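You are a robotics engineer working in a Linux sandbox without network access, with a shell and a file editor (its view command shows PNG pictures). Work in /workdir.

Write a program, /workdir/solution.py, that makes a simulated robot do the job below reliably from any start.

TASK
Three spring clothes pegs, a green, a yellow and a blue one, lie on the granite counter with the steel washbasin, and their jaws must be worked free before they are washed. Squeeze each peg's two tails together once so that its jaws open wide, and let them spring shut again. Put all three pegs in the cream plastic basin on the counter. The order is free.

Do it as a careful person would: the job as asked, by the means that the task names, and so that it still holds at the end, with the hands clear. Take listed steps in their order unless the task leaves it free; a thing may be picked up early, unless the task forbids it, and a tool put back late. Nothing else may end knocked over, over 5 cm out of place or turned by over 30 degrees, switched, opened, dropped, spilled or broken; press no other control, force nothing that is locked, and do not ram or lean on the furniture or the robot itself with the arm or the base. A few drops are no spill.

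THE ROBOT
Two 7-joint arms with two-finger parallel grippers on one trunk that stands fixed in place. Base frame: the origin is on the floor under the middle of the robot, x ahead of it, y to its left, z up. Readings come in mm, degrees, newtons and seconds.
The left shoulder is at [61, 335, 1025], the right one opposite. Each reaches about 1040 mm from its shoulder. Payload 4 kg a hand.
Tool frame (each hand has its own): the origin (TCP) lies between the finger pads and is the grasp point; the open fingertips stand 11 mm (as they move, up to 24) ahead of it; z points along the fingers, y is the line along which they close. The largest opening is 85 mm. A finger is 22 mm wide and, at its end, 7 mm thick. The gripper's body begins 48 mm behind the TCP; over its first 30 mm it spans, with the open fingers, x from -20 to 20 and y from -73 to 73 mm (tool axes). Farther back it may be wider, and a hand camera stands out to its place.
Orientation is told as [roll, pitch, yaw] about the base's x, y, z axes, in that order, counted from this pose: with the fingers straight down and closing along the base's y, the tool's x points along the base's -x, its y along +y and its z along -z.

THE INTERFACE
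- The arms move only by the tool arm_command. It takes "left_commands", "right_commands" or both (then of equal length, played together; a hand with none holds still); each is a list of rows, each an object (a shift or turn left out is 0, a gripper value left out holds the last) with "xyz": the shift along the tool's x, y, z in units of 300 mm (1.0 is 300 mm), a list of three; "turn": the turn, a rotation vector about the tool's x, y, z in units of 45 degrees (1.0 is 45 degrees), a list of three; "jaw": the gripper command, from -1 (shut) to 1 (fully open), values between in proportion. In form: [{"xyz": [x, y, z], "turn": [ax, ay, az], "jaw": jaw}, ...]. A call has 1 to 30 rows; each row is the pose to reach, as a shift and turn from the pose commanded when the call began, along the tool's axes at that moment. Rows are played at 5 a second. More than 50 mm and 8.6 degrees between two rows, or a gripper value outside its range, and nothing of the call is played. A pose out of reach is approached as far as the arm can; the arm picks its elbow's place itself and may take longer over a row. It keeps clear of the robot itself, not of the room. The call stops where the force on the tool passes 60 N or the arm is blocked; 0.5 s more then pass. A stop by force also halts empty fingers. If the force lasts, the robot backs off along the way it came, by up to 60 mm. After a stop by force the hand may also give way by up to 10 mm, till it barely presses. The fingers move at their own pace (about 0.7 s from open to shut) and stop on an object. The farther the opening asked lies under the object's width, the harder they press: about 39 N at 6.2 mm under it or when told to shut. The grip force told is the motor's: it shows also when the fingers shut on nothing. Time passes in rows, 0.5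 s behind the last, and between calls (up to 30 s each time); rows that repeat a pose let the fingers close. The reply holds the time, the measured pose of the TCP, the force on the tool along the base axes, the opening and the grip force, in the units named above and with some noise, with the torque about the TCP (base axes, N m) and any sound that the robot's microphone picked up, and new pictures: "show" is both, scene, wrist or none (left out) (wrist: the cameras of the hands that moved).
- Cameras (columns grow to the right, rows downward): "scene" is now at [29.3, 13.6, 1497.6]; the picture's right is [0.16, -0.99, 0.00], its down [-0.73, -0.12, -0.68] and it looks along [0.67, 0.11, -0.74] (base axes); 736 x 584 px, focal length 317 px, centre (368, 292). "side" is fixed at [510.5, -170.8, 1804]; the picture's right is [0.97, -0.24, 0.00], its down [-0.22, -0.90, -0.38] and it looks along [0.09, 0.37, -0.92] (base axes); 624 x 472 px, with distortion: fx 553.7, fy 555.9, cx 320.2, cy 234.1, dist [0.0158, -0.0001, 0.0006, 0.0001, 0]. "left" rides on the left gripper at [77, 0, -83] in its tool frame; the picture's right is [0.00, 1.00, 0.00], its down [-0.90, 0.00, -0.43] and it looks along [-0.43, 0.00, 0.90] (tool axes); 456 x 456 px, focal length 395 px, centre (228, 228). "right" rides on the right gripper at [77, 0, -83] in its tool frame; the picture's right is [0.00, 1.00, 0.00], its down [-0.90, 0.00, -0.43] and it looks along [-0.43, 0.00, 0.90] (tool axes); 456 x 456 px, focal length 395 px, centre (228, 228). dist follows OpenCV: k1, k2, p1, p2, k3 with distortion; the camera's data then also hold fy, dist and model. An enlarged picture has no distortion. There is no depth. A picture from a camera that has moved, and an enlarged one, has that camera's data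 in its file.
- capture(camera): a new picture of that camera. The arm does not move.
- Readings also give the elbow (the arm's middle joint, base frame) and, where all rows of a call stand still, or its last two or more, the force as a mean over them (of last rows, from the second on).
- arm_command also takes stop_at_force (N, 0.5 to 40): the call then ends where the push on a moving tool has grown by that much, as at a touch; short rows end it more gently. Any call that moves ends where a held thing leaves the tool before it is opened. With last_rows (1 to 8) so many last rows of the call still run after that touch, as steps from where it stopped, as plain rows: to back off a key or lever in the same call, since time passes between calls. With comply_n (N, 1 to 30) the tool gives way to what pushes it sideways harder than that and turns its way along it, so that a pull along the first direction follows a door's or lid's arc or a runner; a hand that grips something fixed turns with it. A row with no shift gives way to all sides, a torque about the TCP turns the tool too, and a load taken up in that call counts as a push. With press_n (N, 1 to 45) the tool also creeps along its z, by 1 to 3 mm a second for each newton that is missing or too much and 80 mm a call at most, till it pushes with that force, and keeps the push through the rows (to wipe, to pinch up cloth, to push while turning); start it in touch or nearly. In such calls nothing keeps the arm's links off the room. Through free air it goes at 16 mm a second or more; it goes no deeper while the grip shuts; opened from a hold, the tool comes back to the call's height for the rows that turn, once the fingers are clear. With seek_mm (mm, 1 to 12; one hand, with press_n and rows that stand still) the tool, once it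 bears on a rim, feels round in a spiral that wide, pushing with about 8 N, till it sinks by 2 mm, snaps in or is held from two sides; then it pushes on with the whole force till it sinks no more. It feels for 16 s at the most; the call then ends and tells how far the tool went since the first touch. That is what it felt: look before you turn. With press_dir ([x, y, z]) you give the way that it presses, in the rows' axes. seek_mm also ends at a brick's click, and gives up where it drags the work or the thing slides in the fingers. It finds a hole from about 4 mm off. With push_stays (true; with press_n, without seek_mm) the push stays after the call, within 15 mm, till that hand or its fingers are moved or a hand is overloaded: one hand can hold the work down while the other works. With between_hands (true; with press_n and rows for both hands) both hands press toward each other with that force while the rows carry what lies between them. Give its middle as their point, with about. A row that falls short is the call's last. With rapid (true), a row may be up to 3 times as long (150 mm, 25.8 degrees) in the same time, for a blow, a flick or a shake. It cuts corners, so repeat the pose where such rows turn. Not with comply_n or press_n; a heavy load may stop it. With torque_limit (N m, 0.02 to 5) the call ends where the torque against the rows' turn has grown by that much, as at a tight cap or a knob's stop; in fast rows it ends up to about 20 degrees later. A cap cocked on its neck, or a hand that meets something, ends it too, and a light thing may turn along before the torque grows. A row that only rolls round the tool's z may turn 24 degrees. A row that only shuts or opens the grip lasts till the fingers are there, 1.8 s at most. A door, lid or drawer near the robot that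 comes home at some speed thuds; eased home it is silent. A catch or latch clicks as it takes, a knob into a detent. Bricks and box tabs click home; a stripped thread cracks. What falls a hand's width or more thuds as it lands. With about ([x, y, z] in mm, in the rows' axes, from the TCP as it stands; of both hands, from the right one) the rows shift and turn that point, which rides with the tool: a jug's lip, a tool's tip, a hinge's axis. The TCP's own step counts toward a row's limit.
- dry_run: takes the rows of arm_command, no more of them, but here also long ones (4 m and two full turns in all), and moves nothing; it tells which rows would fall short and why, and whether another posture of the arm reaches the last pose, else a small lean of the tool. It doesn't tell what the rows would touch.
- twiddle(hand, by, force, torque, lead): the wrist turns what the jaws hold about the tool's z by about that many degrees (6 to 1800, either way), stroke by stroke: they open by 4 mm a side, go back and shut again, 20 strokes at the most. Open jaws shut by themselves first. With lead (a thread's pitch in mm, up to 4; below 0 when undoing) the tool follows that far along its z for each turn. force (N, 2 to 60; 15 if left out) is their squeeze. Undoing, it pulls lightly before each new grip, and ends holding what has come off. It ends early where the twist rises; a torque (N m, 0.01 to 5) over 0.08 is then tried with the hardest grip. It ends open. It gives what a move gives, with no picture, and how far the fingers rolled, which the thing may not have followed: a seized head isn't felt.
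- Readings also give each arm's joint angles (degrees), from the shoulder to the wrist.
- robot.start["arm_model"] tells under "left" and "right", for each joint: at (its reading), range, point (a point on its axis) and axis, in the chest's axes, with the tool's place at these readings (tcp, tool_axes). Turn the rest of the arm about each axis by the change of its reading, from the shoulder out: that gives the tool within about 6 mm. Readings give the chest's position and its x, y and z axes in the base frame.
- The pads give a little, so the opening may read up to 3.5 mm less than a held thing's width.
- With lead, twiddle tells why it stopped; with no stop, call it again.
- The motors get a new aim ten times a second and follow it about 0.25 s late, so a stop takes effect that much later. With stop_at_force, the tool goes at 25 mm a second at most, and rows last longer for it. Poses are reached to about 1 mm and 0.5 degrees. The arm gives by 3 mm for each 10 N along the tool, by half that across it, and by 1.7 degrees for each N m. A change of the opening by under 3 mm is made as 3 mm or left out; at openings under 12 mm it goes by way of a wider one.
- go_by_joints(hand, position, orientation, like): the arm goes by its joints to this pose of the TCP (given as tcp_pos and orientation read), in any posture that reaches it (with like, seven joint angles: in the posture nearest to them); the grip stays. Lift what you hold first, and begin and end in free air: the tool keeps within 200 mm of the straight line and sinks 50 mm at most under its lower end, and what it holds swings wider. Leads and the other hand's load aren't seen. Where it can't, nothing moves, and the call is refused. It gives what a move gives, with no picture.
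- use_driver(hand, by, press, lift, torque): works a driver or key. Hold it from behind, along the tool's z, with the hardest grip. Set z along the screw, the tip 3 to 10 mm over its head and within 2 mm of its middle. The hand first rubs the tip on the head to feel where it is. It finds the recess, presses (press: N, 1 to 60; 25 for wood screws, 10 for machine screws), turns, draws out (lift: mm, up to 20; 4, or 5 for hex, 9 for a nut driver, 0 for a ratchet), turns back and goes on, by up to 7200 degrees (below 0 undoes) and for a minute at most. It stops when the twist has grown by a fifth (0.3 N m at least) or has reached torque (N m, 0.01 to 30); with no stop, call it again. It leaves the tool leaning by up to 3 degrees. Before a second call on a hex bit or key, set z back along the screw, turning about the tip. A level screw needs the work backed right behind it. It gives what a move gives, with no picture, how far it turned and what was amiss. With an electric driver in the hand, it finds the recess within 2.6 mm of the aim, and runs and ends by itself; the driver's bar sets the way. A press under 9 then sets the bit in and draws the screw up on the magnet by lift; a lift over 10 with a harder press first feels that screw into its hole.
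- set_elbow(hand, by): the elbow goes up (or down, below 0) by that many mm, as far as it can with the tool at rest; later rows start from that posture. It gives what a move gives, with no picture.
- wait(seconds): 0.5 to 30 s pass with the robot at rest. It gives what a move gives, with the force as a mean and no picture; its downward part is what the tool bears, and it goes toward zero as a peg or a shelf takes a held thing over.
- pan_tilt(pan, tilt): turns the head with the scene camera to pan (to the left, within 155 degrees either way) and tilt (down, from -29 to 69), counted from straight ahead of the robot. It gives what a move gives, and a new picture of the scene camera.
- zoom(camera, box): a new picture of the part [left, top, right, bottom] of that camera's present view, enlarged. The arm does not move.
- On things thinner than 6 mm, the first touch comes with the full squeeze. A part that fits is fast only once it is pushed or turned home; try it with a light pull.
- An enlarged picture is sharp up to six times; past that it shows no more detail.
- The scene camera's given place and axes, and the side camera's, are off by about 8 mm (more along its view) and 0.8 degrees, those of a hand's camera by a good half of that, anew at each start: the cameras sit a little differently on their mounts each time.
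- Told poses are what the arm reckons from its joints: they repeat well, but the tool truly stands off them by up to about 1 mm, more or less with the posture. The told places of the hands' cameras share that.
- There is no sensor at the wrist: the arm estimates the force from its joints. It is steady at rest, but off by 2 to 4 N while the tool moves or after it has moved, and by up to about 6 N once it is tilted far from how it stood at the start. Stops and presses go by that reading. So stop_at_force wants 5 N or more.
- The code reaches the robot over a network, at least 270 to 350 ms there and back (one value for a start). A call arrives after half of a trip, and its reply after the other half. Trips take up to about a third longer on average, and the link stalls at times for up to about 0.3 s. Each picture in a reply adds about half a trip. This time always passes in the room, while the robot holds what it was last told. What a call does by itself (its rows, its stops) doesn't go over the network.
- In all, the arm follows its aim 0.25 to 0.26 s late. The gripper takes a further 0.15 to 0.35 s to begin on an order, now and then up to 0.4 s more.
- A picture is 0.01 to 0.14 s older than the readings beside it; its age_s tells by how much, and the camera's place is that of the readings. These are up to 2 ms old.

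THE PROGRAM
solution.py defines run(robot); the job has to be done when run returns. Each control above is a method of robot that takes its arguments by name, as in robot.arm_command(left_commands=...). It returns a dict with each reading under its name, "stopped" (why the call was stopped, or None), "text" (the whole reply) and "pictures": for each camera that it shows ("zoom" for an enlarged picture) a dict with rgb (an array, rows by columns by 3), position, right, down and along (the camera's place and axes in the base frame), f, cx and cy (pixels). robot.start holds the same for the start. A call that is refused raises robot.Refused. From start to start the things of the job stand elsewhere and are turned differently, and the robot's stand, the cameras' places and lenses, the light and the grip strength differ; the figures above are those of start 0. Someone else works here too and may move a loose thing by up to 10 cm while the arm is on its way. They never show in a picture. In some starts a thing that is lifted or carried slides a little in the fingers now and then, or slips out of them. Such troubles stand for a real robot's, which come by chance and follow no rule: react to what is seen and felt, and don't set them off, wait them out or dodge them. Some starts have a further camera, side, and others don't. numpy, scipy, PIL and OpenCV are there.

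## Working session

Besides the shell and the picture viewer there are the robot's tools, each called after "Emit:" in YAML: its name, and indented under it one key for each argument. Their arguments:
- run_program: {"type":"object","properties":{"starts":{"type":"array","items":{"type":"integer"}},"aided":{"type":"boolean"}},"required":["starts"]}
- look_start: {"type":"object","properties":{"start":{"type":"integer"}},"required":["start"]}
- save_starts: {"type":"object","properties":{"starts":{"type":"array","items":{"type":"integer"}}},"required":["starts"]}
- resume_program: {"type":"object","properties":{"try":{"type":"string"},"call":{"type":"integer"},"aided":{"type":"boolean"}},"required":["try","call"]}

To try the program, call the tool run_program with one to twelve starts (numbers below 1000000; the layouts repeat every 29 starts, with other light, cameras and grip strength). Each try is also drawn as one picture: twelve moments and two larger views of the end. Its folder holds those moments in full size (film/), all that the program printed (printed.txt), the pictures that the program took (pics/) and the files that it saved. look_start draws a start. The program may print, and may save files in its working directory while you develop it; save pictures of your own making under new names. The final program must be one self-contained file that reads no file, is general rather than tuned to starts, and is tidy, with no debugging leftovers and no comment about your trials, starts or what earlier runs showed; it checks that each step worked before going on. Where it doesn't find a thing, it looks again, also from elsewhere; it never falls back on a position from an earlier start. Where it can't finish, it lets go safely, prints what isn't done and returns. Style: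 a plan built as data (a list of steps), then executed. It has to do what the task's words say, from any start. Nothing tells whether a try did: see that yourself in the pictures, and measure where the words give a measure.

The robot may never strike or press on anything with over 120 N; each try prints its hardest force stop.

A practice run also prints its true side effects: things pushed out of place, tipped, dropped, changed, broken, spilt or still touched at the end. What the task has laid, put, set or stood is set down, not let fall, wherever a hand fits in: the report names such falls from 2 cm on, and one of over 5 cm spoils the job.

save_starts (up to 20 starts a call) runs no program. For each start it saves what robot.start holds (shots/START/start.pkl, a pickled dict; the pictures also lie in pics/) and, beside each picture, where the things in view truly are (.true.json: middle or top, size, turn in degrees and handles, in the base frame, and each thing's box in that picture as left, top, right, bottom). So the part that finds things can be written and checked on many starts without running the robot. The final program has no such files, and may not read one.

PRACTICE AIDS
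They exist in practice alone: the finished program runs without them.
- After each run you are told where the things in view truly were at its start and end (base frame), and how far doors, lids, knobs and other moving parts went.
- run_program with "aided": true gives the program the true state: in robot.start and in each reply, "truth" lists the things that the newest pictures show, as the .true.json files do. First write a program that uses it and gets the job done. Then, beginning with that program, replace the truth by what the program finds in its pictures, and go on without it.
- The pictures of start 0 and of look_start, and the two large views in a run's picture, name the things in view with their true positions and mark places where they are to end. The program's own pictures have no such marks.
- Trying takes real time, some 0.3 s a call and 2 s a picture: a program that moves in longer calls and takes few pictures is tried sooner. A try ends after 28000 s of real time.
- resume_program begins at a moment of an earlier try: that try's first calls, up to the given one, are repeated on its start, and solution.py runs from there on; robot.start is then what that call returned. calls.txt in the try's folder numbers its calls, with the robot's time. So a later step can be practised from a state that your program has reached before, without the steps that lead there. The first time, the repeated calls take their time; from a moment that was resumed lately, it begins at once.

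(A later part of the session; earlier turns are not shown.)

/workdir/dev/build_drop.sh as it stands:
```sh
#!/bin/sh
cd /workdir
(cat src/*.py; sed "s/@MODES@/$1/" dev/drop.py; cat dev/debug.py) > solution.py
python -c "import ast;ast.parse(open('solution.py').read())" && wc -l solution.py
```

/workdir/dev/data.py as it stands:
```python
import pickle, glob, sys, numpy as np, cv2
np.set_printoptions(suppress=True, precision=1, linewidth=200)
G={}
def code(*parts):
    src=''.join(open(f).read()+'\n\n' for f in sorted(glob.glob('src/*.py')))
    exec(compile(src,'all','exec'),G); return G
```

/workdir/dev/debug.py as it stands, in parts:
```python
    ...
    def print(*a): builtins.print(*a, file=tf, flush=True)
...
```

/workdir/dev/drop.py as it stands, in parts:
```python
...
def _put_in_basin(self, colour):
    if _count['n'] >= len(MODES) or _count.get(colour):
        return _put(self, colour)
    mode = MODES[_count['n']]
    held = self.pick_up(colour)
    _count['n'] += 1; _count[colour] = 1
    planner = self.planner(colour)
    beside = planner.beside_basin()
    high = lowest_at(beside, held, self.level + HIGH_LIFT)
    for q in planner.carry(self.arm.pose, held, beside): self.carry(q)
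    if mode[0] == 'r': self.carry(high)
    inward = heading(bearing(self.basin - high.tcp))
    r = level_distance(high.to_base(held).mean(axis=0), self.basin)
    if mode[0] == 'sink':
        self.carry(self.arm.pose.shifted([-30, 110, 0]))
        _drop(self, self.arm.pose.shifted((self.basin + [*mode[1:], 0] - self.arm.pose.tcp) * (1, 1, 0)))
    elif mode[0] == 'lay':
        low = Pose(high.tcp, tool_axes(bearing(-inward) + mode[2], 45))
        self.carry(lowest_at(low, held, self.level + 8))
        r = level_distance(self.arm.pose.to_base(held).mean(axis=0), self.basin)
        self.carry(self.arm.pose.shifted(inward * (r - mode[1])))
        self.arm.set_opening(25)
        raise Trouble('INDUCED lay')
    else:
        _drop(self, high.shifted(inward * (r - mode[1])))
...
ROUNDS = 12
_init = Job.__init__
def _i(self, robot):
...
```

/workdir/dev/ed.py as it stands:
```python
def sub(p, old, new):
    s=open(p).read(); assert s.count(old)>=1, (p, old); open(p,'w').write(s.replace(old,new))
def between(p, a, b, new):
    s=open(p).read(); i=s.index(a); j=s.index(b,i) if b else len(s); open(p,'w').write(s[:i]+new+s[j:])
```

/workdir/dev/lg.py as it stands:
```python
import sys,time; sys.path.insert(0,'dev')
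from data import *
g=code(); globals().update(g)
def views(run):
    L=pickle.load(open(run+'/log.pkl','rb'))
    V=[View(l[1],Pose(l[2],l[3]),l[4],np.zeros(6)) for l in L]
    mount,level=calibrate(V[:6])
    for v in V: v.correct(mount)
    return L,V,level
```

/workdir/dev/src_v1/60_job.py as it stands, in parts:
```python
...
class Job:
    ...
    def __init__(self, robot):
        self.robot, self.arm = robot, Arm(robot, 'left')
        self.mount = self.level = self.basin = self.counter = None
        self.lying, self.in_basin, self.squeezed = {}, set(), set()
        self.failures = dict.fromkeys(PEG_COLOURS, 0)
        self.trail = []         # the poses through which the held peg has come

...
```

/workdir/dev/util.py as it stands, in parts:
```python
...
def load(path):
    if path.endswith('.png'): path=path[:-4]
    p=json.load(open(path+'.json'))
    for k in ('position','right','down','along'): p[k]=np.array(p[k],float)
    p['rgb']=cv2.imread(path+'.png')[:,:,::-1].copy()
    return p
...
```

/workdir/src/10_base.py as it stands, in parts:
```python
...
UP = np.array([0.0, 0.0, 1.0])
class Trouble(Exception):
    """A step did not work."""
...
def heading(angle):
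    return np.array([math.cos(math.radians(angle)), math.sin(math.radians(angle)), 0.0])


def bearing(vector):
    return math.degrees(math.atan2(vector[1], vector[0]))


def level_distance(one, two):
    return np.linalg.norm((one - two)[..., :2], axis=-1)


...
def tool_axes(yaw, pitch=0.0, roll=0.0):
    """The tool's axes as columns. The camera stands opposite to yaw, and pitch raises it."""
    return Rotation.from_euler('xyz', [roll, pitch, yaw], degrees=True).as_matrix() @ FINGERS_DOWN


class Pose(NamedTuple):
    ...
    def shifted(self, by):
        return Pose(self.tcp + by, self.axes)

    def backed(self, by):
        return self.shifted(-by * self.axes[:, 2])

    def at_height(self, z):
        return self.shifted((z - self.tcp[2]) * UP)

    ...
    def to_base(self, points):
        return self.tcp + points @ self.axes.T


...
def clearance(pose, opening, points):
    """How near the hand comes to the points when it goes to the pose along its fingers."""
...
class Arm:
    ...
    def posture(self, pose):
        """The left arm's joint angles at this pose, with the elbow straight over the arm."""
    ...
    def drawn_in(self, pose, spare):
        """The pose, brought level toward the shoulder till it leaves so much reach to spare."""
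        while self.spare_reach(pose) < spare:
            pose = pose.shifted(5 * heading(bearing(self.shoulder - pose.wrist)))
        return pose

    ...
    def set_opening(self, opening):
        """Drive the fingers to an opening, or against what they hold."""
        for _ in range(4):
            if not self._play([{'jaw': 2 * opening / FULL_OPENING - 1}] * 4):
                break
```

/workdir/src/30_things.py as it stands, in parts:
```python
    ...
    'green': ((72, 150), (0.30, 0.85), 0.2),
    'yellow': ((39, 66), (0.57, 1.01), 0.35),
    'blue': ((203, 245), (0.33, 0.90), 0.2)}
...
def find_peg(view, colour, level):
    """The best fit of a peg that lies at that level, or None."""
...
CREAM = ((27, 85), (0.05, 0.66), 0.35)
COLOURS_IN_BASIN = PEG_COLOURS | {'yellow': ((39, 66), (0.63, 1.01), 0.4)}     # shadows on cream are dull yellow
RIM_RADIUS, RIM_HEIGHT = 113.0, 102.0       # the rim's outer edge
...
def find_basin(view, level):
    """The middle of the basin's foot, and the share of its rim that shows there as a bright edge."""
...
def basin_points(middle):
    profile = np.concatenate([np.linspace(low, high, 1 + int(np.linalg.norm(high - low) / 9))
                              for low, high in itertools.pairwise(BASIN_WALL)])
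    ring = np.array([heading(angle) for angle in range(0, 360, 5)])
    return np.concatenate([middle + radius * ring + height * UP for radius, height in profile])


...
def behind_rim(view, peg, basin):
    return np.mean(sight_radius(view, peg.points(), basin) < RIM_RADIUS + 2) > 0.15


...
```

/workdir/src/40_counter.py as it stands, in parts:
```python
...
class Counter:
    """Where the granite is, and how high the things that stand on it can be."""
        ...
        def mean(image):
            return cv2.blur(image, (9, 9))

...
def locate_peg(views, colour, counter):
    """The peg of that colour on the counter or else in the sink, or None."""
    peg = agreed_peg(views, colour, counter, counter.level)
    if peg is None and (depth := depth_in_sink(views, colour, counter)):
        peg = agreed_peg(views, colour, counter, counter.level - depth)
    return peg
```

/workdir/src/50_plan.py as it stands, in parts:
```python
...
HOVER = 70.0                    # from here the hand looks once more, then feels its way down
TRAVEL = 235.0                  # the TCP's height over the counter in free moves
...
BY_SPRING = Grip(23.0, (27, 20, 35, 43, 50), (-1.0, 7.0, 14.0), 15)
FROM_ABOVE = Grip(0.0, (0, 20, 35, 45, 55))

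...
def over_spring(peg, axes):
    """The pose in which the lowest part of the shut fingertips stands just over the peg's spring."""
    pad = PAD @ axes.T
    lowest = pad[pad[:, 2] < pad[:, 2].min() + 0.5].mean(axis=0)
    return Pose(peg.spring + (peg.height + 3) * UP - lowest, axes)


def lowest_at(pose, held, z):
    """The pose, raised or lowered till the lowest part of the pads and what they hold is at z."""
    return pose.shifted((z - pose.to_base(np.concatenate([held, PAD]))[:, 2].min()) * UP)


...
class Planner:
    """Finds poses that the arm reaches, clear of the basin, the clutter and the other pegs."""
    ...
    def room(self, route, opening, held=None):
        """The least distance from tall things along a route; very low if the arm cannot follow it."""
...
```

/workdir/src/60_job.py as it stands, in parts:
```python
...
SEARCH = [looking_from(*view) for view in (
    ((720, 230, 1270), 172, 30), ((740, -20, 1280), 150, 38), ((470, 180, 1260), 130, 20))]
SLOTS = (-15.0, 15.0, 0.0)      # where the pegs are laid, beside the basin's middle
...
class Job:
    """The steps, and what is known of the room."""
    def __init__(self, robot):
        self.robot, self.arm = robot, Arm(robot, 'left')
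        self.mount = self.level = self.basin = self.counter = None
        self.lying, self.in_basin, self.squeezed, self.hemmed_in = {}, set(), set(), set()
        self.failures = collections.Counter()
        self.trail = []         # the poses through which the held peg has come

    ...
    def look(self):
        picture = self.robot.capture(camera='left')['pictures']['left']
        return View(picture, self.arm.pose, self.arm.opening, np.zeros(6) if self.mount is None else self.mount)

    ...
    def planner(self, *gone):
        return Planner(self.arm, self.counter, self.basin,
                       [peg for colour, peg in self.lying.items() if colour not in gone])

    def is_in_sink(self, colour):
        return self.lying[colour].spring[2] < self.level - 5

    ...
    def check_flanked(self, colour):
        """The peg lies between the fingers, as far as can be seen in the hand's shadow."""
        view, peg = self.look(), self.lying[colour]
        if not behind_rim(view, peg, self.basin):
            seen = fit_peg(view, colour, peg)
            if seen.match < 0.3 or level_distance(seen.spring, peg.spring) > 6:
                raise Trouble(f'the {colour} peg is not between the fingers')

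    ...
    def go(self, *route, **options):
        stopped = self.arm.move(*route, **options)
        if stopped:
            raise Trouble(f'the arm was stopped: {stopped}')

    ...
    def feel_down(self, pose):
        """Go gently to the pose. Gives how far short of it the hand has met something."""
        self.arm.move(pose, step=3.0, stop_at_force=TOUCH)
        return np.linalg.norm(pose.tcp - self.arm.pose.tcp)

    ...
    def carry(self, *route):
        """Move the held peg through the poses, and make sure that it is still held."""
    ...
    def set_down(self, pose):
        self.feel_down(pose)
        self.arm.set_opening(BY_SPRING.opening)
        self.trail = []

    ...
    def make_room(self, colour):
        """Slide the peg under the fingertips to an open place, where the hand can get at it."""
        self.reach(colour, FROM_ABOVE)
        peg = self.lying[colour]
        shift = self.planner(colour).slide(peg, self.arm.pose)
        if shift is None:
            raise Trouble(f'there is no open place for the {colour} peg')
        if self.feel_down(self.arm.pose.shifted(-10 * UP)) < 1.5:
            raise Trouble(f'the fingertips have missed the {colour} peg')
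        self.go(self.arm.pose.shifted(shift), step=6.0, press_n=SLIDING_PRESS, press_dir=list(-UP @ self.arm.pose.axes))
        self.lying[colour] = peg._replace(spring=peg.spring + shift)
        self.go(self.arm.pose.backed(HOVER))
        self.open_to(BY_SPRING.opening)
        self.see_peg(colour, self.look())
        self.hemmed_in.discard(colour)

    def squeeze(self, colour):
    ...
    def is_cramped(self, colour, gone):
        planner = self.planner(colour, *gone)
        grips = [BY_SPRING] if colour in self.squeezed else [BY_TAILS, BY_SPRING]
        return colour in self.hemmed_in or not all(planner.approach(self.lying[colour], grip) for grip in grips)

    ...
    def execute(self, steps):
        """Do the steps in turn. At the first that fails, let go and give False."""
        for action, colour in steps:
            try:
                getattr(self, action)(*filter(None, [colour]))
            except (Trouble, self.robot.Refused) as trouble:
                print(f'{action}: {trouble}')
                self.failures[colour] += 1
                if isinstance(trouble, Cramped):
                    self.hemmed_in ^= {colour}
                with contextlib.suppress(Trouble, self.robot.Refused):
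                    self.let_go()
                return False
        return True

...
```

```bash
cd /workdir && python - <<'EOF'
import sys; sys.path.insert(0,'dev')
from ed import *
sub('src/30_things.py',"'yellow': ((39, 66), (0.57, 1.01), 0.35)","'yellow': ((36, 66), (0.57, 1.01), 0.22)")
sub('src/30_things.py',"{'yellow': ((39, 66), (0.63, 1.01), 0.4)}","{'yellow': ((36, 66), (0.63, 1.01), 0.4)}")
p='src/60_job.py'
sub(p,"self.squeezed, self.hemmed_in = {}, set(), set(), set()\n","self.squeezed = {}, set(), set()\n        self.hemmed_in = None   # the peg at which the last step has failed for lack of room\n")
sub(p,"        self.hemmed_in.discard(colour)\n","")
sub(p,"                if isinstance(trouble, Cramped):\n                    self.hemmed_in ^= {colour}\n","                self.hemmed_in = colour if isinstance(trouble, Cramped) and action != 'make_room' else None\n")
sub(p,"        planner = self.planner(colour, *gone)\n        grips","        if self.is_in_sink(colour):\n            return False\n        planner = self.planner(colour, *gone)\n        grips")
sub(p,"return colour in self.hemmed_in or","return colour == self.hemmed_in or")
sub(p,"        if not behind_rim(view, peg, self.basin):\n            seen","        if not behind_rim(view, peg, self.basin) and not self.is_in_sink(colour):\n            seen")
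p='dev/drop.py'
between(p,"    elif mode[0] == 'lay':","    else:\n        _drop","""    elif mode[0] == 'foot':
        low = Pose(high.tcp - inward * 10, tool_axes(bearing(-inward) + mode[2], 27))
        self.carry(lowest_at(low, held, self.level + 30))
        self.set_down(lowest_at(low, held, self.level))
        pts = self.arm.pose.to_base(held).mean(axis=0); pts[2] = self.level
        self.go(self.arm.pose.backed(HOVER))
        self.lying[colour] = find_peg(self.look(), colour, self.level); peg = self.lying[colour]
        top = over_spring(peg, tool_axes(bearing(peg.spring - self.basin), 48))
        self.go(top.backed(HOVER)); self.arm.set_opening(0); self.feel_down(top.shifted(-8 * UP))
        inward = heading(bearing(self.basin - peg.spring))
        self.go(self.arm.pose.shifted(inward * (level_distance(peg.spring, self.basin) - mode[1])), step=6.0, press_n=8.0, press_dir=list(-UP @ self.arm.pose.axes))
        raise Trouble('INDUCED lay')
""")
between(p,"_init = Job.__init__",None,"")
EOF
dev/build_drop.sh "[('foot',85,-85),('sink',-80,190),('foot',110,-50)]"
```

```text
1196 solution.py
```

Emit:
run_program:
  starts: [16,17]

```text
start 16: the program ran to its end; ended at 763 s after 298 calls; force stops 0; side effects: cream basin was pushed out of place; picture: runs/016_start16/film.png
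truly, at the start (base frame, mm): clothes peg jaw middle [530.0, 267.0, 866.0], turned to -0.0 degrees (shut 0.0, open 17.0); clothes peg middle [522.0, 272.0, 866.0], turned 50.0 degrees; small basin middle [815.0, 62.0, 913.0], turned -90.0 degrees; clothes peg jaw middle [528.0, 20.0, 866.0], turned to -0.0 degrees (shut 0.0, open 17.0); clothes peg middle [535.0, 27.0, 866.0], turned -49.0 degrees; clothes peg jaw middle [500.0, 182.0, 866.0], turned to -0.0 degrees (shut 0.0, open 17.0); clothes peg middle [503.0, 191.0, 866.0], turned -25.0 degrees; body lotion pump middle [547.0, 506.0, 1030.0], slid to -0.0 (shut 0.0, open 13.0); soap sliver middle [575.0, 137.0, 863.0], turned -60.0 degrees; body lotion bottle middle [550.0, 510.0, 933.0], turned -40.0 degrees; hand wash pump middle [625.0, 509.0, 1000.0], slid to -0.0 (shut 0.0, open 13.0); nail brush middle [597.0, 434.0, 888.0], turned -28.0 degrees; hand wash bottle middle [625.0, 512.0, 918.0], turned -10.0 degrees
truly, at the end (base frame, mm): clothes peg jaw middle [888.0, 35.0, 870.0], turned to -0.0 degrees (shut 0.0, open 17.0); clothes peg middle [889.0, 45.0, 870.0], turned -16.0 degrees; small basin middle [867.0, 64.0, 913.0], turned -94.0 degrees; clothes peg jaw middle [763.0, 63.0, 866.0], turned to -0.0 degrees (shut 0.0, open 17.0); clothes peg middle [771.0, 70.0, 866.0], turned -57.0 degrees; clothes peg jaw middle [902.0, 72.0, 870.0], turned to -0.0 degrees (shut 0.0, open 17.0); clothes peg middle [901.0, 63.0, 870.0], turned 168.0 degrees; soap sliver middle [575.0, 137.0, 863.0], turned -60.0 degrees; body lotion pump middle [547.0, 506.0, 1030.0], slid to -0.0 (shut 0.0, open 13.0); hand wash pump middle [625.0, 509.0, 1000.0], slid to -0.0 (shut 0.0, open 13.0); nail brush middle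 [597.0, 434.0, 888.0], turned -28.0 degrees; body lotion bottle middle [550.0, 510.0, 933.0], turned -40.0 degrees; hand wash bottle middle [625.0, 512.0, 918.0], turned -10.0 degrees
truly, parts that move: clothes peg jaw turns from 0 (shut) to 17 (open) degrees: -0 at the start, -0 to -0 on the way, -0 at the end; clothes peg jaw turns from 0 (shut) to 17 (open) degrees: -0 at the start, -0 to -0 on the way, -0 at the end; clothes peg jaw turns from 0 (shut) to 17 (open) degrees: -0 at the start, -0 to 17 on the way, 17 at the end; body lotion pump slides from 0 (shut) to 13 (open) mm: -0 at the start, -0 to -0 on the way, -0 at the end; hand wash pump slides from 0 (shut) to 13 (open) mm: -0 at the start, -0 to -0 on the way, -0 at the end; washbasin tap turns from 0 (shut) to 120 (open) degrees: 0 at the start, 0 to 0 on the way, 0 at the end; clothes peg jaw turns from 0 (shut) to 17 (open) degrees: -0 at the start, -0 to -0 on the way, -0 at the end; clothes peg jaw turns from 0 (shut) to 17 (open) degrees: 17 at the start, 17 to 17 on the way, 17 at the end
squeeze: the yellow peg is not between the fingers
put_in_basin: INDUCED lay
put_in_basin: INDUCED drop at [782.1 255.  924.5]
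put_in_basin: INDUCED lay
put_in_basin: the fingers meet something at the green peg
Not done: the yellow peg is not in the basin

start 17: the program ran to its end; ended at 758 s after 303 calls; force stops 0; side effects: none; picture: runs/016_start17/film.png
truly, at the start (base frame, mm): clothes peg jaw middle [517.0, 239.0, 866.0], turned to -0.0 degrees (shut 0.0, open 17.0); clothes peg middle [518.0, 249.0, 866.0], turned -16.0 degrees; small basin middle [815.0, 12.0, 913.0], turned -90.0 degrees; clothes peg jaw middle [557.0, 174.0, 866.0], turned to -0.0 degrees (shut 0.0, open 17.0); clothes peg middle [555.0, 164.0, 866.0], turned 161.0 degrees; clothes peg jaw middle [564.0, -14.0, 866.0], turned to -0.0 degrees (shut 0.0, open 17.0); clothes peg middle [563.0, -4.0, 866.0], turned -1.0 degrees; body lotion pump middle [547.0, 456.0, 1030.0], slid to -0.0 (shut 0.0, open 13.0); soap sliver middle [575.0, 87.0, 863.0], turned -60.0 degrees; body lotion bottle middle [550.0, 460.0, 933.0], turned -40.0 degrees
truly, at the end (base frame, mm): clothes peg jaw middle [839.0, -14.0, 870.0], turned to -0.0 degrees (shut 0.0, open 17.0); clothes peg middle [841.0, -5.0, 870.0], turned -22.0 degrees; small basin middle [827.0, 12.0, 913.0], turned -92.0 degrees; clothes peg jaw middle [855.0, 13.0, 870.0], turned to -0.0 degrees (shut 0.0, open 17.0); clothes peg middle [860.0, 21.0, 870.0], turned 155.0 degrees; clothes peg jaw middle [736.0, 26.0, 866.0], turned to -0.0 degrees (shut 0.0, open 17.0); clothes peg middle [745.0, 28.0, 866.0], turned -84.0 degrees; soap sliver middle [575.0, 87.0, 863.0], turned -60.0 degrees; lid middle [1044.0, 38.0, 1090.0], turned -65.0 degrees; disinfectant bottle middle [1044.0, 38.0, 979.0], turned -65.0 degrees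; washbasin tap middle [807.0, 430.0, 1071.0], turned to 0.0 degrees (shut 0.0, open 120.0); nail brush middle [597.0, 384.0, 888.0], turned -28.0 degrees; hand wash pump middle [625.0, 459.0, 1000.0], slid to -0.0 (shut 0.0, open 13.0); sponge middle [1065.0, 148.0, 894.0]; body lotion pump middle [547.0, 456.0, 1030.0], slid to -0.0 (shut 0.0, open 13.0); round soap cake middle [735.0, 436.0, 905.0], turned -90.0 degrees
truly, parts that move: clothes peg jaw turns from 0 (shut) to 17 (open) degrees: -0 at the start, -0 to -0 on the way, -0 at the end; clothes peg jaw turns from 0 (shut) to 17 (open) degrees: -0 at the start, -0 to -0 on the way, -0 at the end; clothes peg jaw turns from 0 (shut) to 17 (open) degrees: -0 at the start, -0 to -0 on the way, -0 at the end; body lotion pump slides from 0 (shut) to 13 (open) mm: -0 at the start, -0 to -0 on the way, -0 at the end; hand wash pump slides from 0 (shut) to 13 (open) mm: -0 at the start, -0 to -0 on the way, -0 at the end; washbasin tap turns from 0 (shut) to 120 (open) degrees: 0 at the start, 0 to 0 on the way, 0 at the end; clothes peg jaw turns from 0 (shut) to 17 (open) degrees: 17 at the start, 17 to 17 on the way, 17 at the end; clothes peg jaw turns from 0 (shut) to 17 (open) degrees: -0 at the start, -0 to -0 on the way, -0 at the end
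put_in_basin: INDUCED lay
put_in_basin: INDUCED drop at [746.7 201.  921.2]
put_in_basin: INDUCED lay
make_room: there is no room for the hand at the blue peg
make_room: there is no room for the hand at the blue peg
make_room: there is no room for the hand at the blue peg
make_room: there is no room for the hand at the blue peg
make_room: there is no room for the hand at the blue peg
make_room: there is no room for the hand at the blue peg
make_room: there is no room for the hand at the blue peg
make_room: there is no room for the hand at the blue peg
make_room: there is no room for the hand at the blue peg
Not done: the blue peg is not in the basin
```

```bash
cd /workdir; for r in runs/016_start16 runs/016_start17; do echo == $r; grep -e '^# level' -e '^[a-z_]*:' $r/trace.txt | sed -e 's/\[(.*//; s/# level [0-9.]* //; s/ 8[56][0-9]\.[0-9]\]/]/g' | cut -c1-170 | uniq | head -11; done; grep -B4 'INDUCED lay' runs/016_start16/trace.txt | cut -c1-110;  grep -B5 'meet something' runs/016_start16/trace.txt | cut -c1-110
```

```text
== runs/016_start16
[816.6  60.8] {'green': '[530.3 271.8] 49.9 m0.87', 'yellow': '[535.5  20.2] 311.4 m0.84', 'blue': '[506.3 184.4] 335.5 m0.90'} set() 
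squeeze: the yellow peg is not between the fingers
[816.1  60.8] {'green': '[530.4 271.6] 49.8 m0.86', 'yellow': '[617.3  50.4] -75.9 m0.82', 'blue': '[506.1 184.6] 335.4 m0.90'} set() 
put_in_basin: INDUCED lay
[862.   64.9] {'green': '[530.2 271.7] 49.8 m0.87', 'yellow': '[746.8  63.1] -86.0 m0.82', 'blue': '[506.5 184.2] 335.4 m0.91'} set() 
put_in_basin: INDUCED drop at [782.1 255.  924.5]
[862.7  65.1] {'green': '[530.3 271.7] 49.9 m0.86', 'yellow': '[747.3  62.4] 273.9 m0.81', 'blue': '[749.4 252.  735.4] 133.1 m0.72'} set() 
put_in_basin: INDUCED lay
[862.4  64.8] {'green': '[757.6  53.2] 314.0 m0.90'} {'blue'} 
put_in_basin: the fingers meet something at the green peg
[869.   62.2] {'green': '[757.5  53.5] 314.3 m0.88'} {'blue'} 
== runs/016_start17
[814.9  11.3] {'green': '[520.7 243.4] 343.6 m0.91', 'yellow': '[553.1 170.4] 161.5 m0.90', 'blue': '[566.5  -8.7] 359.8 m0.86'} set() 
put_in_basin: INDUCED lay
[826.9  10.7] {'green': '[521.  243.1] 343.7 m0.91', 'yellow': '[552.9 170.4] 161.4 m0.90', 'blue': '[740.1  21.8] -91.2 m0.80'} set() 
put_in_basin: INDUCED drop at [746.7 201.  921.2]
[827.   10.9] {'green': '[520.8 243.3] 343.8 m0.91', 'yellow': '[742.4 205.3 735.2] 134.0 m0.77', 'blue': '[740.   21.7] 269.0 m0.80'} set() 
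put_in_basin: INDUCED lay
[826.6  11.3] {'green': '[720.3   7.9] 309.8 m0.89', 'blue': '[739.5  24.7] -86.6 m0.80'} {'yellow'} 
make_room: there is no room for the hand at the blue peg
[827.4  11.5] {'green': '[719.8   8.4] 309.6 m0.89', 'blue': '[739.1  24.7] -87.5 m0.81'} {'yellow'} 
make_room: there is no room for the hand at the blue peg
[826.9  10.7] {'blue': '[738.6  24.6] -87.8 m0.84'} {'yellow', 'green'} 
   .152.0 [563.2  55.3 943.2] (y-179 p48 r0) w23.3 F [-0.4 -1.  -0.4] el_y 39 
   .154.0 [563.2  55.3 943. ] (y-178 p48 r0) w0.0 F [ 0.2 -0.9 -0.4] el_y 33 
   .160.3 [611.8  56.6 895.3] (y-179 p48 r0) w0.0 F [-0.2 -0.2  2.6] el_y 60 stopped in row 27 (left hand): th
   .165.3 [716.7  58.3 884.2] (y-179 p48 r0) w0.0 F [-0.6 -0.2  2.3] el_y 43 
put_in_basin: INDUCED lay
--
   .396.7 [612.4  33.3 943.7] (y-173 p48 r0) w23.7 F [ 0.1 -0.3  0.4] el_y 63 
   .398.9 [612.5  33.3 943.6] (y-173 p48 r0) w0.0 F [ 0.2 -0.2  0.6] el_y 63 
   .405.2 [660.1  37.5 894.8] (y-172 p48 r0) w0.0 F [ 0.4 -1.1  3.4] el_y 39 stopped in row 27 (left hand): th
   .409.4 [737.9  48.  894.5] (y-172 p48 r0) w0.0 F [-3.  -0.9  8.4] el_y 68 
put_in_basin: INDUCED lay
   .476.7 [ 715.3   96.9 1094.6] (y134 p50 r0) w22.9 F [ 1.   0.2 -0.5] el_y 316 
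   .479.1 [715.5  97.3 929.9] (y134 p50 r0) w22.9 F [ 0.8  0.7 -0.8] el_y 368 
   look 57
   peg [756.3  53.3 859.4] 314.3 m0.92
   .485.6 [748.8  61.6 894.7] (y134 p50 r-1) w22.9 F [ 0.4 -0.5  0.4] el_y 352 stopped in row 25 (left hand): 
put_in_basin: the fingers meet something at the green peg
```

```bash
cd /workdir && cat > dev/t20.py <<'EOF'
import sys; sys.path.insert(0,'dev')
from lg import *
L,V,level=views('runs/016_start17'); vs=V[-6:]; b,_=find_basin(vs[5],level); C=Counter(vs,level,b); p=locate_peg(vs,'blue',C)
class R: start=pickle.load(open('shots/17/start.pkl','rb'))
arm=Arm(R,'left'); P=Planner(arm,C,b,[]); print(b,p,level_distance(p.spring,b),bearing(p.spring-b))
for pitch in (35,40,45,50,55,60):
    out=[]
    for yaw in (150,160,170,180,190):
        gr=over_spring(p,tool_axes(yaw,pitch)); hv=gr.backed(HOVER); ab=arm.drawn_in(hv.at_height(level+TRAVEL),20)
        out.append('%5.1f/%5.1f/%4.0f'%(clearance(gr,0,basin_points(b)),P.room([ab,hv,gr],0),clearance(gr,0,P.low)))
    print(pitch,*out, np.round(arm.posture(gr)))
L,V,level=views('runs/016_start16'); vs=V[-9:]; b,_=find_basin(vs[5],level); C=Counter(vs,level,b)
print(b,[ (q:=find_peg(v,'yellow',level)) and (q.spring[:2].round(),round(q.match,2)) for v in vs])
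cv2.imwrite('v/a.png',np.hstack([cv2.resize(vs[i].rgb[:,:,::-1],(320,320),interpolation=cv2.INTER_AREA) for i in (3,4,6,8)]))
EOF
python dev/t20.py
```

```text
[827.   10.5 858.7] Peg(spring=array([739. ,  25. , 858.7]), angle=np.float64(272.7381710108775), on_back=False, gape=0.0, match=np.float64(0.8391191363334656)) 89.16874262549082 170.65946301269807
35  -3.0/ -3.0/  79  -3.2/ -3.2/  81  -1.8/ -1.8/  79  -2.0/ -2.0/  82  -3.1/ -3.1/  91 [ 35.  50.   0.  67.  37.  42. -68.]
40  -2.5/ -2.5/  70  -3.1/ -3.1/  71  -1.8/ -1.8/  70  -2.0/ -2.0/  74  -3.1/ -3.1/  84 [ 36.  49.   0.  73.  48.  39. -80.]
45  -2.5/ -2.5/  60  -2.0/ -2.0/  61  -1.6/ -1.6/  60  -1.0/ -1.0/  66  -2.0/ -2.0/  78 [ 38.  49.   0.  77.  61.  37. -93.]
50  -1.0/ -1.0/  49  -0.4/ -0.4/  49  -0.2/ -0.2/  49  -0.2/ -0.2/  57  -0.4/ -0.4/  72 [  39.   49.    0.   81.   74.   37. -107.]
55   0.6/ -inf/  37   1.2/ -inf/  37   1.5/  1.5/  38   0.8/  0.8/  48   1.2/  1.2/  64 [  41.   50.    0.   85.   86.   39. -121.]
60   2.2/ -inf/  25   2.8/ -inf/  25   3.1/  3.1/  26   2.3/  2.3/  40   2.3/  2.3/  55 [  42.   52.    0.   88.   96.   43. -131.]
[868.6  63.3 859.4] [None, None, None, (array([770.,  63.]), np.float64(0.79)), (array([753.,  80.]), np.float64(0.52)), (array([765.,  69.]), np.float64(0.45)), (array([738., 444.]), np.float64(0.77)), None, None]
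```

View /workdir/v/a.png

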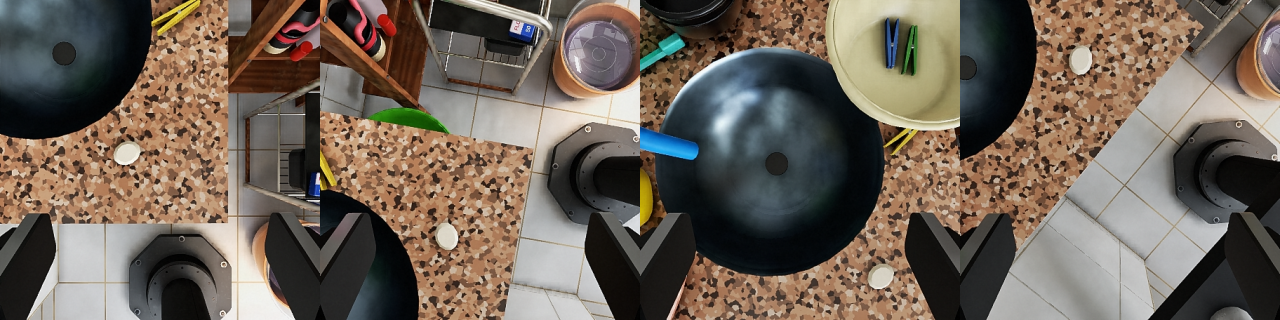

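```bash
cd /workdir && python - <<'EOF'
import sys; sys.path.insert(0,'dev')
from ed import *
sub('src/50_plan.py',"(0, 20, 35, 45, 55))","(0, 20, 35, 45, 55, 62))")
sub('src/60_job.py',"    ((720, 230, 1270), 172, 30), ((740, -20, 1280), 150, 38), ((470, 180, 1260), 130, 20))]",
"    ((720, 230, 1270), 172, 30), ((540, 50, 1210), 175, 45), ((580, 190, 1210), 140, 45),\n    ((740, -20, 1280), 150, 38), ((470, 180, 1260), 130, 20))]")
sub('dev/drop.py',"tool_axes(bearing(peg.spring - self.basin), 48)","tool_axes(bearing(peg.spring - self.basin), 62)")
EOF
dev/build.sh; cp -r src dev/src_v2
```

```text
1149 solution.py
```

Emit:
run_program:
  starts: [0,10,11,12,19,31]

```text
start 0: the program ran to its end; ended at 255 s after 111 calls; force stops 0; side effects: none; picture: runs/017_start0/film.png
truly, at the start (base frame, mm): clothes peg jaw middle [503.0, 311.0, 866.0], turned to -0.0 degrees (shut 0.0, open 17.0); clothes peg middle [506.0, 302.0, 866.0], turned -167.0 degrees; small basin middle [815.0, 12.0, 913.0], turned -90.0 degrees; clothes peg jaw middle [514.0, 5.0, 866.0], turned to -0.0 degrees (shut 0.0, open 17.0); clothes peg middle [509.0, -3.0, 866.0], turned 137.0 degrees; clothes peg jaw middle [522.0, 179.0, 866.0], turned to -0.0 degrees (shut 0.0, open 17.0); clothes peg middle [515.0, 186.0, 866.0], turned 40.0 degrees; body lotion pump middle [547.0, 456.0, 1030.0], slid to -0.0 (shut 0.0, open 13.0); hand wash pump middle [625.0, 459.0, 1000.0], slid to -0.0 (shut 0.0, open 13.0); body lotion bottle middle [550.0, 460.0, 933.0], turned -40.0 degrees; soap sliver middle [575.0, 87.0, 863.0], turned -60.0 degrees; nail brush middle [597.0, 384.0, 888.0], turned -28.0 degrees; hand wash bottle middle [625.0, 462.0, 918.0],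 turned -10.0 degrees
truly, at the end (base frame, mm): clothes peg jaw middle [835.0, 0.0, 876.0], turned to -0.0 degrees (shut 0.0, open 17.0); clothes peg middle [836.0, -1.0, 867.0], turned 161.0 degrees; small basin middle [815.0, 12.0, 913.0], turned -90.0 degrees; clothes peg jaw middle [842.0, 21.0, 870.0], turned to -0.0 degrees (shut 0.0, open 17.0); clothes peg middle [840.0, 12.0, 870.0], turned 161.0 degrees; clothes peg jaw middle [825.0, -24.0, 870.0], turned to -0.0 degrees (shut 0.0, open 17.0); clothes peg middle [829.0, -15.0, 870.0], turned -27.0 degrees; soap sliver middle [575.0, 87.0, 863.0], turned -60.0 degrees; lid middle [1044.0, 38.0, 1090.0], turned -65.0 degrees; disinfectant bottle middle [1044.0, 38.0, 979.0], turned -65.0 degrees; washbasin tap middle [807.0, 430.0, 1071.0], turned to 0.0 degrees (shut 0.0, open 120.0); nail brush middle [597.0, 384.0, 888.0], turned -28.0 degrees; hand wash pump middle [625.0, 459.0, 1000.0], slid to -0.0 (shut 0.0, open 13.0); sponge middle [1065.0, 148.0, 894.0]; body lotion pump middle [547.0, 456.0, 1030.0], slid to -0.0 (shut 0.0, open 13.0); round soap cake middle [735.0, 436.0, 905.0], turned -90.0 degrees
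truly, parts that move: clothes peg jaw turns from 0 (shut) to 17 (open) degrees: -0 at the start, -0 to -0 on the way, -0 at the end; clothes peg jaw turns from 0 (shut) to 17 (open) degrees: -0 at the start, -0 to -0 on the way, -0 at the end; clothes peg jaw turns from 0 (shut) to 17 (open) degrees: -0 at the start, -0 to -0 on the way, -0 at the end; body lotion pump slides from 0 (shut) to 13 (open) mm: -0 at the start, -0 to -0 on the way, -0 at the end; hand wash pump slides from 0 (shut) to 13 (open) mm: -0 at the start, -0 to -0 on the way, -0 at the end; washbasin tap turns from 0 (shut) to 120 (open) degrees: 0 at the start, 0 to 0 on the way, 0 at the end; clothes peg jaw turns from 0 (shut) to 17 (open) degrees: 17 at the start, 17 to 17 on the way, 17 at the end; clothes peg jaw turns from 0 (shut) to 17 (open) degrees: -0 at the start, -0 to -0 on the way, -0 at the end
All three pegs are squeezed and lie in the basin.

start 10: the program ran to its end; ended at 261 s after 111 calls; force stops 0; side effects: none; picture: runs/017_start10/film.png
truly, at the start (base frame, mm): clothes peg jaw middle [521.0, 182.0, 866.0], turned to -0.0 degrees (shut 0.0, open 17.0); clothes peg middle [531.0, 181.0, 866.0], turned -104.0 degrees; small basin middle [815.0, 62.0, 913.0], turned -90.0 degrees; clothes peg jaw middle [608.0, 21.0, 866.0], turned to -0.0 degrees (shut 0.0, open 17.0); clothes peg middle [603.0, 29.0, 866.0], turned 24.0 degrees; clothes peg jaw middle [512.0, 85.0, 866.0], turned to -0.0 degrees (shut 0.0, open 17.0); clothes peg middle [521.0, 88.0, 866.0], turned -83.0 degrees; soap sliver middle [575.0, 137.0, 863.0], turned -60.0 degrees; body lotion pump middle [547.0, 506.0, 1030.0], slid to -0.0 (shut 0.0, open 13.0)
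truly, at the end (base frame, mm): clothes peg jaw middle [821.0, 56.0, 867.0], turned to -0.0 degrees (shut 0.0, open 17.0); clothes peg middle [821.0, 56.0, 876.0], turned -13.0 degrees; small basin middle [815.0, 62.0, 913.0], turned -90.0 degrees; clothes peg jaw middle [844.0, 62.0, 870.0], turned to -0.0 degrees (shut 0.0, open 17.0); clothes peg middle [846.0, 71.0, 870.0], turned -21.0 degrees; clothes peg jaw middle [829.0, 32.0, 870.0], turned to -0.0 degrees (shut 0.0, open 17.0); clothes peg middle [830.0, 41.0, 870.0], turned -14.0 degrees; soap sliver middle [575.0, 137.0, 863.0], turned -60.0 degrees; lid middle [1044.0, 88.0, 1090.0], turned -65.0 degrees; disinfectant bottle middle [1044.0, 88.0, 979.0], turned -65.0 degrees; wooden spatula middle [905.0, -300.0, 1032.0], turned -85.0 degrees; soap box middle [965.0, -272.0, 1050.0], turned -80.0 degrees; washbasin tap middle [807.0, 480.0, 1071.0], turned to 0.0 degrees (shut 0.0, open 120.0)
truly, parts that move: clothes peg jaw turns from 0 (shut) to 17 (open) degrees: -0 at the start, -0 to -0 on the way, -0 at the end; clothes peg jaw turns from 0 (shut) to 17 (open) degrees: -0 at the start, -0 to 17 on the way, 17 at the end; clothes peg jaw turns from 0 (shut) to 17 (open) degrees: -0 at the start, -0 to -0 on the way, -0 at the end; body lotion pump slides from 0 (shut) to 13 (open) mm: -0 at the start, -0 to -0 on the way, -0 at the end; hand wash pump slides from 0 (shut) to 13 (open) mm: -0 at the start, -0 to -0 on the way, -0 at the end; washbasin tap turns from 0 (shut) to 120 (open) degrees: 0 at the start, 0 to 0 on the way, 0 at the end; clothes peg jaw turns from 0 (shut) to 17 (open) degrees: -0 at the start, -0 to -0 on the way, -0 at the end; clothes peg jaw turns from 0 (shut) to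 17 (open) degrees: -0 at the start, -0 to -0 on the way, -0 at the end
All three pegs are squeezed and lie in the basin.

start 11: the program ran to its end; ended at 272 s after 113 calls; force stops 0; side effects: none; picture: runs/017_start11/film.png
truly, at the start (base frame, mm): clothes peg jaw middle [484.0, 208.0, 866.0], turned to -0.0 degrees (shut 0.0, open 17.0); clothes peg middle [494.0, 209.0, 866.0], turned -89.0 degrees; small basin middle [815.0, 12.0, 913.0], turned -90.0 degrees; clothes peg jaw middle [585.0, -4.0, 866.0], turned to -0.0 degrees (shut 0.0, open 17.0); clothes peg middle [580.0, 4.0, 866.0], turned 29.0 degrees; clothes peg jaw middle [515.0, 9.0, 866.0], turned to -0.0 degrees (shut 0.0, open 17.0); clothes peg middle [525.0, 10.0, 866.0], turned -90.0 degrees; body lotion pump middle [547.0, 456.0, 1030.0], slid to -0.0 (shut 0.0, open 13.0); soap sliver middle [575.0, 87.0, 863.0], turned -60.0 degrees
truly, at the end (base frame, mm): clothes peg jaw middle [832.0, 9.0, 881.0], turned to -0.0 degrees (shut 0.0, open 17.0); clothes peg middle [829.0, 0.0, 881.0], turned 155.0 degrees; small basin middle [815.0, 12.0, 913.0], turned -90.0 degrees; clothes peg jaw middle [840.0, 11.0, 870.0], turned to -0.0 degrees (shut 0.0, open 17.0); clothes peg middle [843.0, 20.0, 870.0], turned -23.0 degrees; clothes peg jaw middle [830.0, -15.0, 870.0], turned to -0.0 degrees (shut 0.0, open 17.0); clothes peg middle [832.0, -6.0, 870.0], turned -22.0 degrees; soap sliver middle [575.0, 87.0, 863.0], turned -60.0 degrees; lid middle [1044.0, 38.0, 1090.0], turned -65.0 degrees; disinfectant bottle middle [1044.0, 38.0, 979.0], turned -65.0 degrees; washbasin tap middle [807.0, 430.0, 1071.0], turned to 0.0 degrees (shut 0.0,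 open 120.0); nail brush middle [597.0, 384.0, 888.0], turned -28.0 degrees; hand wash pump middle [625.0, 459.0, 1000.0], slid to -0.0 (shut 0.0, open 13.0); sponge middle [1065.0, 148.0, 894.0]; body lotion pump middle [547.0, 456.0, 1030.0], slid to -0.0 (shut 0.0, open 13.0); round soap cake middle [735.0, 436.0, 905.0], turned -90.0 degrees
truly, parts that move: clothes peg jaw turns from 0 (shut) to 17 (open) degrees: -0 at the start, -0 to -0 on the way, -0 at the end; clothes peg jaw turns from 0 (shut) to 17 (open) degrees: -0 at the start, -0 to -0 on the way, -0 at the end; clothes peg jaw turns from 0 (shut) to 17 (open) degrees: -0 at the start, -0 to -0 on the way, -0 at the end; body lotion pump slides from 0 (shut) to 13 (open) mm: -0 at the start, -0 to -0 on the way, -0 at the end; hand wash pump slides from 0 (shut) to 13 (open) mm: -0 at the start, -0 to -0 on the way, -0 at the end; clothes peg jaw turns from 0 (shut) to 17 (open) degrees: 17 at the start, 17 to 17 on the way, 17 at the end; clothes peg jaw turns from 0 (shut) to 17 (open) degrees: -0 at the start, -0 to -0 on the way, -0 at the end; clothes peg jaw turns from 0 (shut) to 17 (open) degrees: -0 at the start, -0 to -0 on the way, -0 at the end
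All three pegs are squeezed and lie in the basin.

start 12: the program ran to its end; ended at 276 s after 113 calls; force stops 0; side effects: none; picture: runs/017_start12/film.png
truly, at the start (base frame, mm): clothes peg jaw middle [556.0, 261.0, 866.0], turned to -0.0 degrees (shut 0.0, open 17.0); clothes peg middle [555.0, 251.0, 866.0], turned 168.0 degrees; small basin middle [815.0, 12.0, 913.0], turned -90.0 degrees; clothes peg jaw middle [533.0, 170.0, 866.0], turned to -0.0 degrees (shut 0.0, open 17.0); clothes peg middle [540.0, 177.0, 866.0], turned -52.0 degrees; clothes peg jaw middle [529.0, -14.0, 866.0], turned to -0.0 degrees (shut 0.0, open 17.0); clothes peg middle [534.0, -21.0, 866.0], turned -150.0 degrees; body lotion pump middle [547.0, 456.0, 1030.0], slid to -0.0 (shut 0.0, open 13.0); hand wash pump middle [624.0, 459.0, 1000.0], slid to -0.0 (shut 0.0, open 13.0); body lotion bottle middle [550.0, 460.0, 933.0], turned -40.0 degrees; soap sliver middle [575.0, 87.0, 863.0], turned -60.0 degrees; nail brush middle [597.0, 384.0, 888.0], turned -28.0 degrees; hand wash bottle middle [625.0, 462.0, 918.0], turned -10.0 degrees
truly, at the end (base frame, mm): clothes peg jaw middle [837.0, -1.0, 876.0], turned to -0.0 degrees (shut 0.0, open 17.0); clothes peg middle [838.0, -2.0, 867.0], turned 152.0 degrees; small basin middle [815.0, 12.0, 913.0], turned -90.0 degrees; clothes peg jaw middle [828.0, -19.0, 870.0], turned to -0.0 degrees (shut 0.0, open 17.0); clothes peg middle [830.0, -10.0, 870.0], turned -24.0 degrees; clothes peg jaw middle [844.0, 22.0, 870.0], turned to -0.0 degrees (shut 0.0, open 17.0); clothes peg middle [842.0, 13.0, 870.0], turned 159.0 degrees; soap sliver middle [575.0, 87.0, 863.0], turned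 -60.0 degrees; lid middle [1044.0, 38.0, 1090.0], turned -65.0 degrees; disinfectant bottle middle [1044.0, 38.0, 979.0], turned -65.0 degrees; washbasin tap middle [807.0, 430.0, 1071.0], turned to 0.0 degrees (shut 0.0, open 120.0); nail brush middle [597.0, 384.0, 888.0], turned -28.0 degrees; hand wash pump middle [624.0, 459.0, 1000.0], slid to -0.0 (shut 0.0, open 13.0); sponge middle [1065.0, 148.0, 894.0]; round soap cake middle [735.0, 436.0, 905.0], turned -90.0 degrees; body lotion pump middle [547.0, 456.0, 1030.0], slid to -0.0 (shut 0.0, open 13.0)
truly, parts that move: clothes peg jaw turns from 0 (shut) to 17 (open) degrees: -0 at the start, -0 to -0 on the way, -0 at the end; clothes peg jaw turns from 0 (shut) to 17 (open) degrees: -0 at the start, -0 to -0 on the way, -0 at the end; clothes peg jaw turns from 0 (shut) to 17 (open) degrees: -0 at the start, -0 to -0 on the way, -0 at the end; body lotion pump slides from 0 (shut) to 13 (open) mm: -0 at the start, -0 to -0 on the way, -0 at the end; hand wash pump slides from 0 (shut) to 13 (open) mm: -0 at the start, -0 to -0 on the way, -0 at the end; washbasin tap turns from 0 (shut) to 120 (open) degrees: 0 at the start, 0 to 0 on the way, 0 at the end; clothes peg jaw turns from 0 (shut) to 17 (open) degrees: 17 at the start, 17 to 17 on the way, 17 at the end; clothes peg jaw turns from 0 (shut) to 17 (open) degrees: -0 at the start, -0 to -0 on the way, -0 at the end
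All three pegs are squeezed and lie in the basin.

start 19: the program ran to its end; ended at 319 s after 132 calls; force stops 0; side effects: none; picture: runs/017_start19/film.png
truly, at the start (base frame, mm): clothes peg jaw middle [519.0, 334.0, 866.0], turned to -0.0 degrees (shut 0.0, open 17.0); clothes peg middle [516.0, 343.0, 866.0], turned 8.0 degrees; small basin middle [815.0, 62.0, 913.0], turned -90.0 degrees; clothes peg jaw middle [611.0, 99.0, 866.0], turned to -0.0 degrees (shut 0.0, open 17.0); clothes peg middle [610.0, 89.0, 866.0], turned 165.0 degrees; clothes peg jaw middle [522.0, 10.0, 866.0], turned to -0.0 degrees (shut 0.0, open 17.0); clothes peg middle [527.0, 18.0, 866.0], turned -38.0 degrees; body lotion pump middle [547.0, 506.0, 1030.0], slid to -0.0 (shut 0.0, open 13.0); soap sliver middle [575.0, 137.0, 863.0], turned -60.0 degrees; hand wash pump middle [624.0, 509.0, 1000.0], slid to -0.0 (shut 0.0, open 13.0); body lotion bottle middle [550.0, 510.0, 933.0], turned -40.0 degrees; nail brush middle [597.0, 434.0, 888.0], turned -28.0 degrees; hand wash bottle middle [625.0, 512.0, 918.0], turned -10.0 degrees
truly, at the end (base frame, mm): clothes peg jaw middle [828.0, 61.0, 876.0], turned to -0.0 degrees (shut 0.0, open 17.0); clothes peg middle [826.0, 62.0, 867.0], turned -30.0 degrees; small basin middle [815.0, 62.0, 913.0], turned -90.0 degrees; clothes peg jaw middle [845.0, 75.0, 870.0], turned to -0.0 degrees (shut 0.0, open 17.0); clothes peg middle [843.0, 65.0, 870.0], turned 158.0 degrees; clothes peg jaw middle [836.0, 34.0, 870.0], turned to -0.0 degrees (shut 0.0, open 17.0); clothes peg middle [838.0, 44.0, 870.0], turned -18.0 degrees; soap sliver middle [575.0, 137.0, 863.0], turned -60.0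 degrees; disinfectant bottle middle [1044.0, 88.0, 979.0], turned -65.0 degrees; wooden spatula middle [905.0, -300.0, 1032.0], turned -85.0 degrees; soap box middle [965.0, -272.0, 1050.0], turned -80.0 degrees; washbasin tap middle [807.0, 480.0, 1071.0], turned to 0.0 degrees (shut 0.0, open 120.0)
truly, parts that move: clothes peg jaw turns from 0 (shut) to 17 (open) degrees: -0 at the start, -0 to -0 on the way, -0 at the end; clothes peg jaw turns from 0 (shut) to 17 (open) degrees: -0 at the start, -0 to -0 on the way, -0 at the end; clothes peg jaw turns from 0 (shut) to 17 (open) degrees: -0 at the start, -0 to -0 on the way, -0 at the end; body lotion pump slides from 0 (shut) to 13 (open) mm: -0 at the start, -0 to -0 on the way, -0 at the end; hand wash pump slides from 0 (shut) to 13 (open) mm: -0 at the start, -0 to -0 on the way, -0 at the end; clothes peg jaw turns from 0 (shut) to 17 (open) degrees: -0 at the start, -0 to -0 on the way, -0 at the end; clothes peg jaw turns from 0 (shut) to 17 (open) degrees: 17 at the start, 17 to 17 on the way, 17 at the end; clothes peg jaw turns from 0 (shut) to 17 (open) degrees: -0 at the start, -0 to -0 on the way, -0 at the end
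squeeze: the yellow peg is not between the fingers
All three pegs are squeezed and lie in the basin.

start 31: the program ran to its end; ended at 302 s after 122 calls; force stops 0; side effects: none; picture: runs/017_start31/film.png
truly, at the start (base frame, mm): clothes peg jaw middle [492.0, 370.0, 866.0], turned to -0.0 degrees (shut 0.0, open 17.0); clothes peg middle [501.0, 375.0, 866.0], turned -69.0 degrees; small basin middle [815.0, 62.0, 913.0], turned -90.0 degrees; clothes peg jaw middle [608.0, 113.0, 866.0], turned to -0.0 degrees (shut 0.0, open 17.0); clothes peg middle [617.0, 118.0, 866.0], turned -69.0 degrees; clothes peg jaw middle [510.0, 175.0, 866.0], turned to -0.0 degrees (shut 0.0, open 17.0); clothes peg middle [501.0, 172.0, 866.0], turned 105.0 degrees; body lotion pump middle [547.0, 506.0, 1030.0], slid to -0.0 (shut 0.0, open 13.0); hand wash pump middle [624.0, 509.0, 1000.0], slid to -0.0 (shut 0.0, open 13.0); body lotion bottle middle [550.0, 510.0, 933.0], turned -40.0 degrees; hand wash bottle middle [625.0, 512.0, 918.0], turned -10.0 degrees; nail brush middle [597.0, 434.0, 888.0], turned -28.0 degrees; soap sliver middle [575.0, 137.0, 863.0], turned -60.0 degrees; washbasin tap middle [807.0, 480.0, 1071.0], turned to 0.0 degrees (shut 0.0, open 120.0); round soap cake middle [735.0, 486.0, 905.0], turned -90.0 degrees; soap tub middle [735.0, 486.0, 890.0], turned -90.0 degrees
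truly, at the end (base frame, mm): clothes peg jaw middle [833.0, 39.0, 870.0], turned to -0.0 degrees (shut 0.0, open 17.0); clothes peg middle [831.0, 30.0, 870.0], turned 162.0 degrees; small basin middle [815.0, 62.0, 913.0], turned -90.0 degrees; clothes peg jaw middle [823.0, 52.0, 867.0], turned to -0.0 degrees (shut 0.0, open 17.0); clothes peg middle [823.0, 52.0, 876.0], turned -13.0 degrees; clothes peg jaw middle [843.0, 69.0, 870.0], turned to -0.0 degrees (shut 0.0, open 17.0); clothes peg middle [842.0, 59.0, 870.0], turned 163.0 degrees; soap sliver middle [571.0, 135.0, 863.0], turned -69.0 degrees; disinfectant bottle middle [1044.0, 88.0, 979.0], turned -65.0 degrees; wooden spatula middle [905.0, -300.0, 1032.0], turned -85.0 degrees; soap box middle [965.0, -272.0, 1050.0], turned -80.0 degrees; washbasin tap middle [807.0, 480.0, 1071.0], turned to 0.0 degrees (shut 0.0, open 120.0); pocket comb middle [927.0, -300.0, 1293.0], turned -90.0 degrees
truly, parts that move: clothes peg jaw turns from 0 (shut) to 17 (open) degrees: -0 at the start, -0 to -0 on the way, -0 at the end; clothes peg jaw turns from 0 (shut) to 17 (open) degrees: -0 at the start, -0 to -0 on the way, -0 at the end; clothes peg jaw turns from 0 (shut) to 17 (open) degrees: -0 at the start, -0 to -0 on the way, -0 at the end; body lotion pump slides from 0 (shut) to 13 (open) mm: -0 at the start, -0 to -0 on the way, -0 at the end; hand wash pump slides from 0 (shut) to 13 (open) mm: -0 at the start, -0 to -0 on the way, -0 at the end; washbasin tap turns from 0 (shut) to 120 (open) degrees: 0 at the start, 0 to 0 on the way, 0 at the end; clothes peg jaw turns from 0 (shut) to 17 (open) degrees: 17 at the start, 17 to 17 on the way, 17 at the end; clothes peg jaw turns from 0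 (shut) to 17 (open) degrees: -0 at the start, -0 to -0 on the way, -0 at the end
All three pegs are squeezed and lie in the basin.
```

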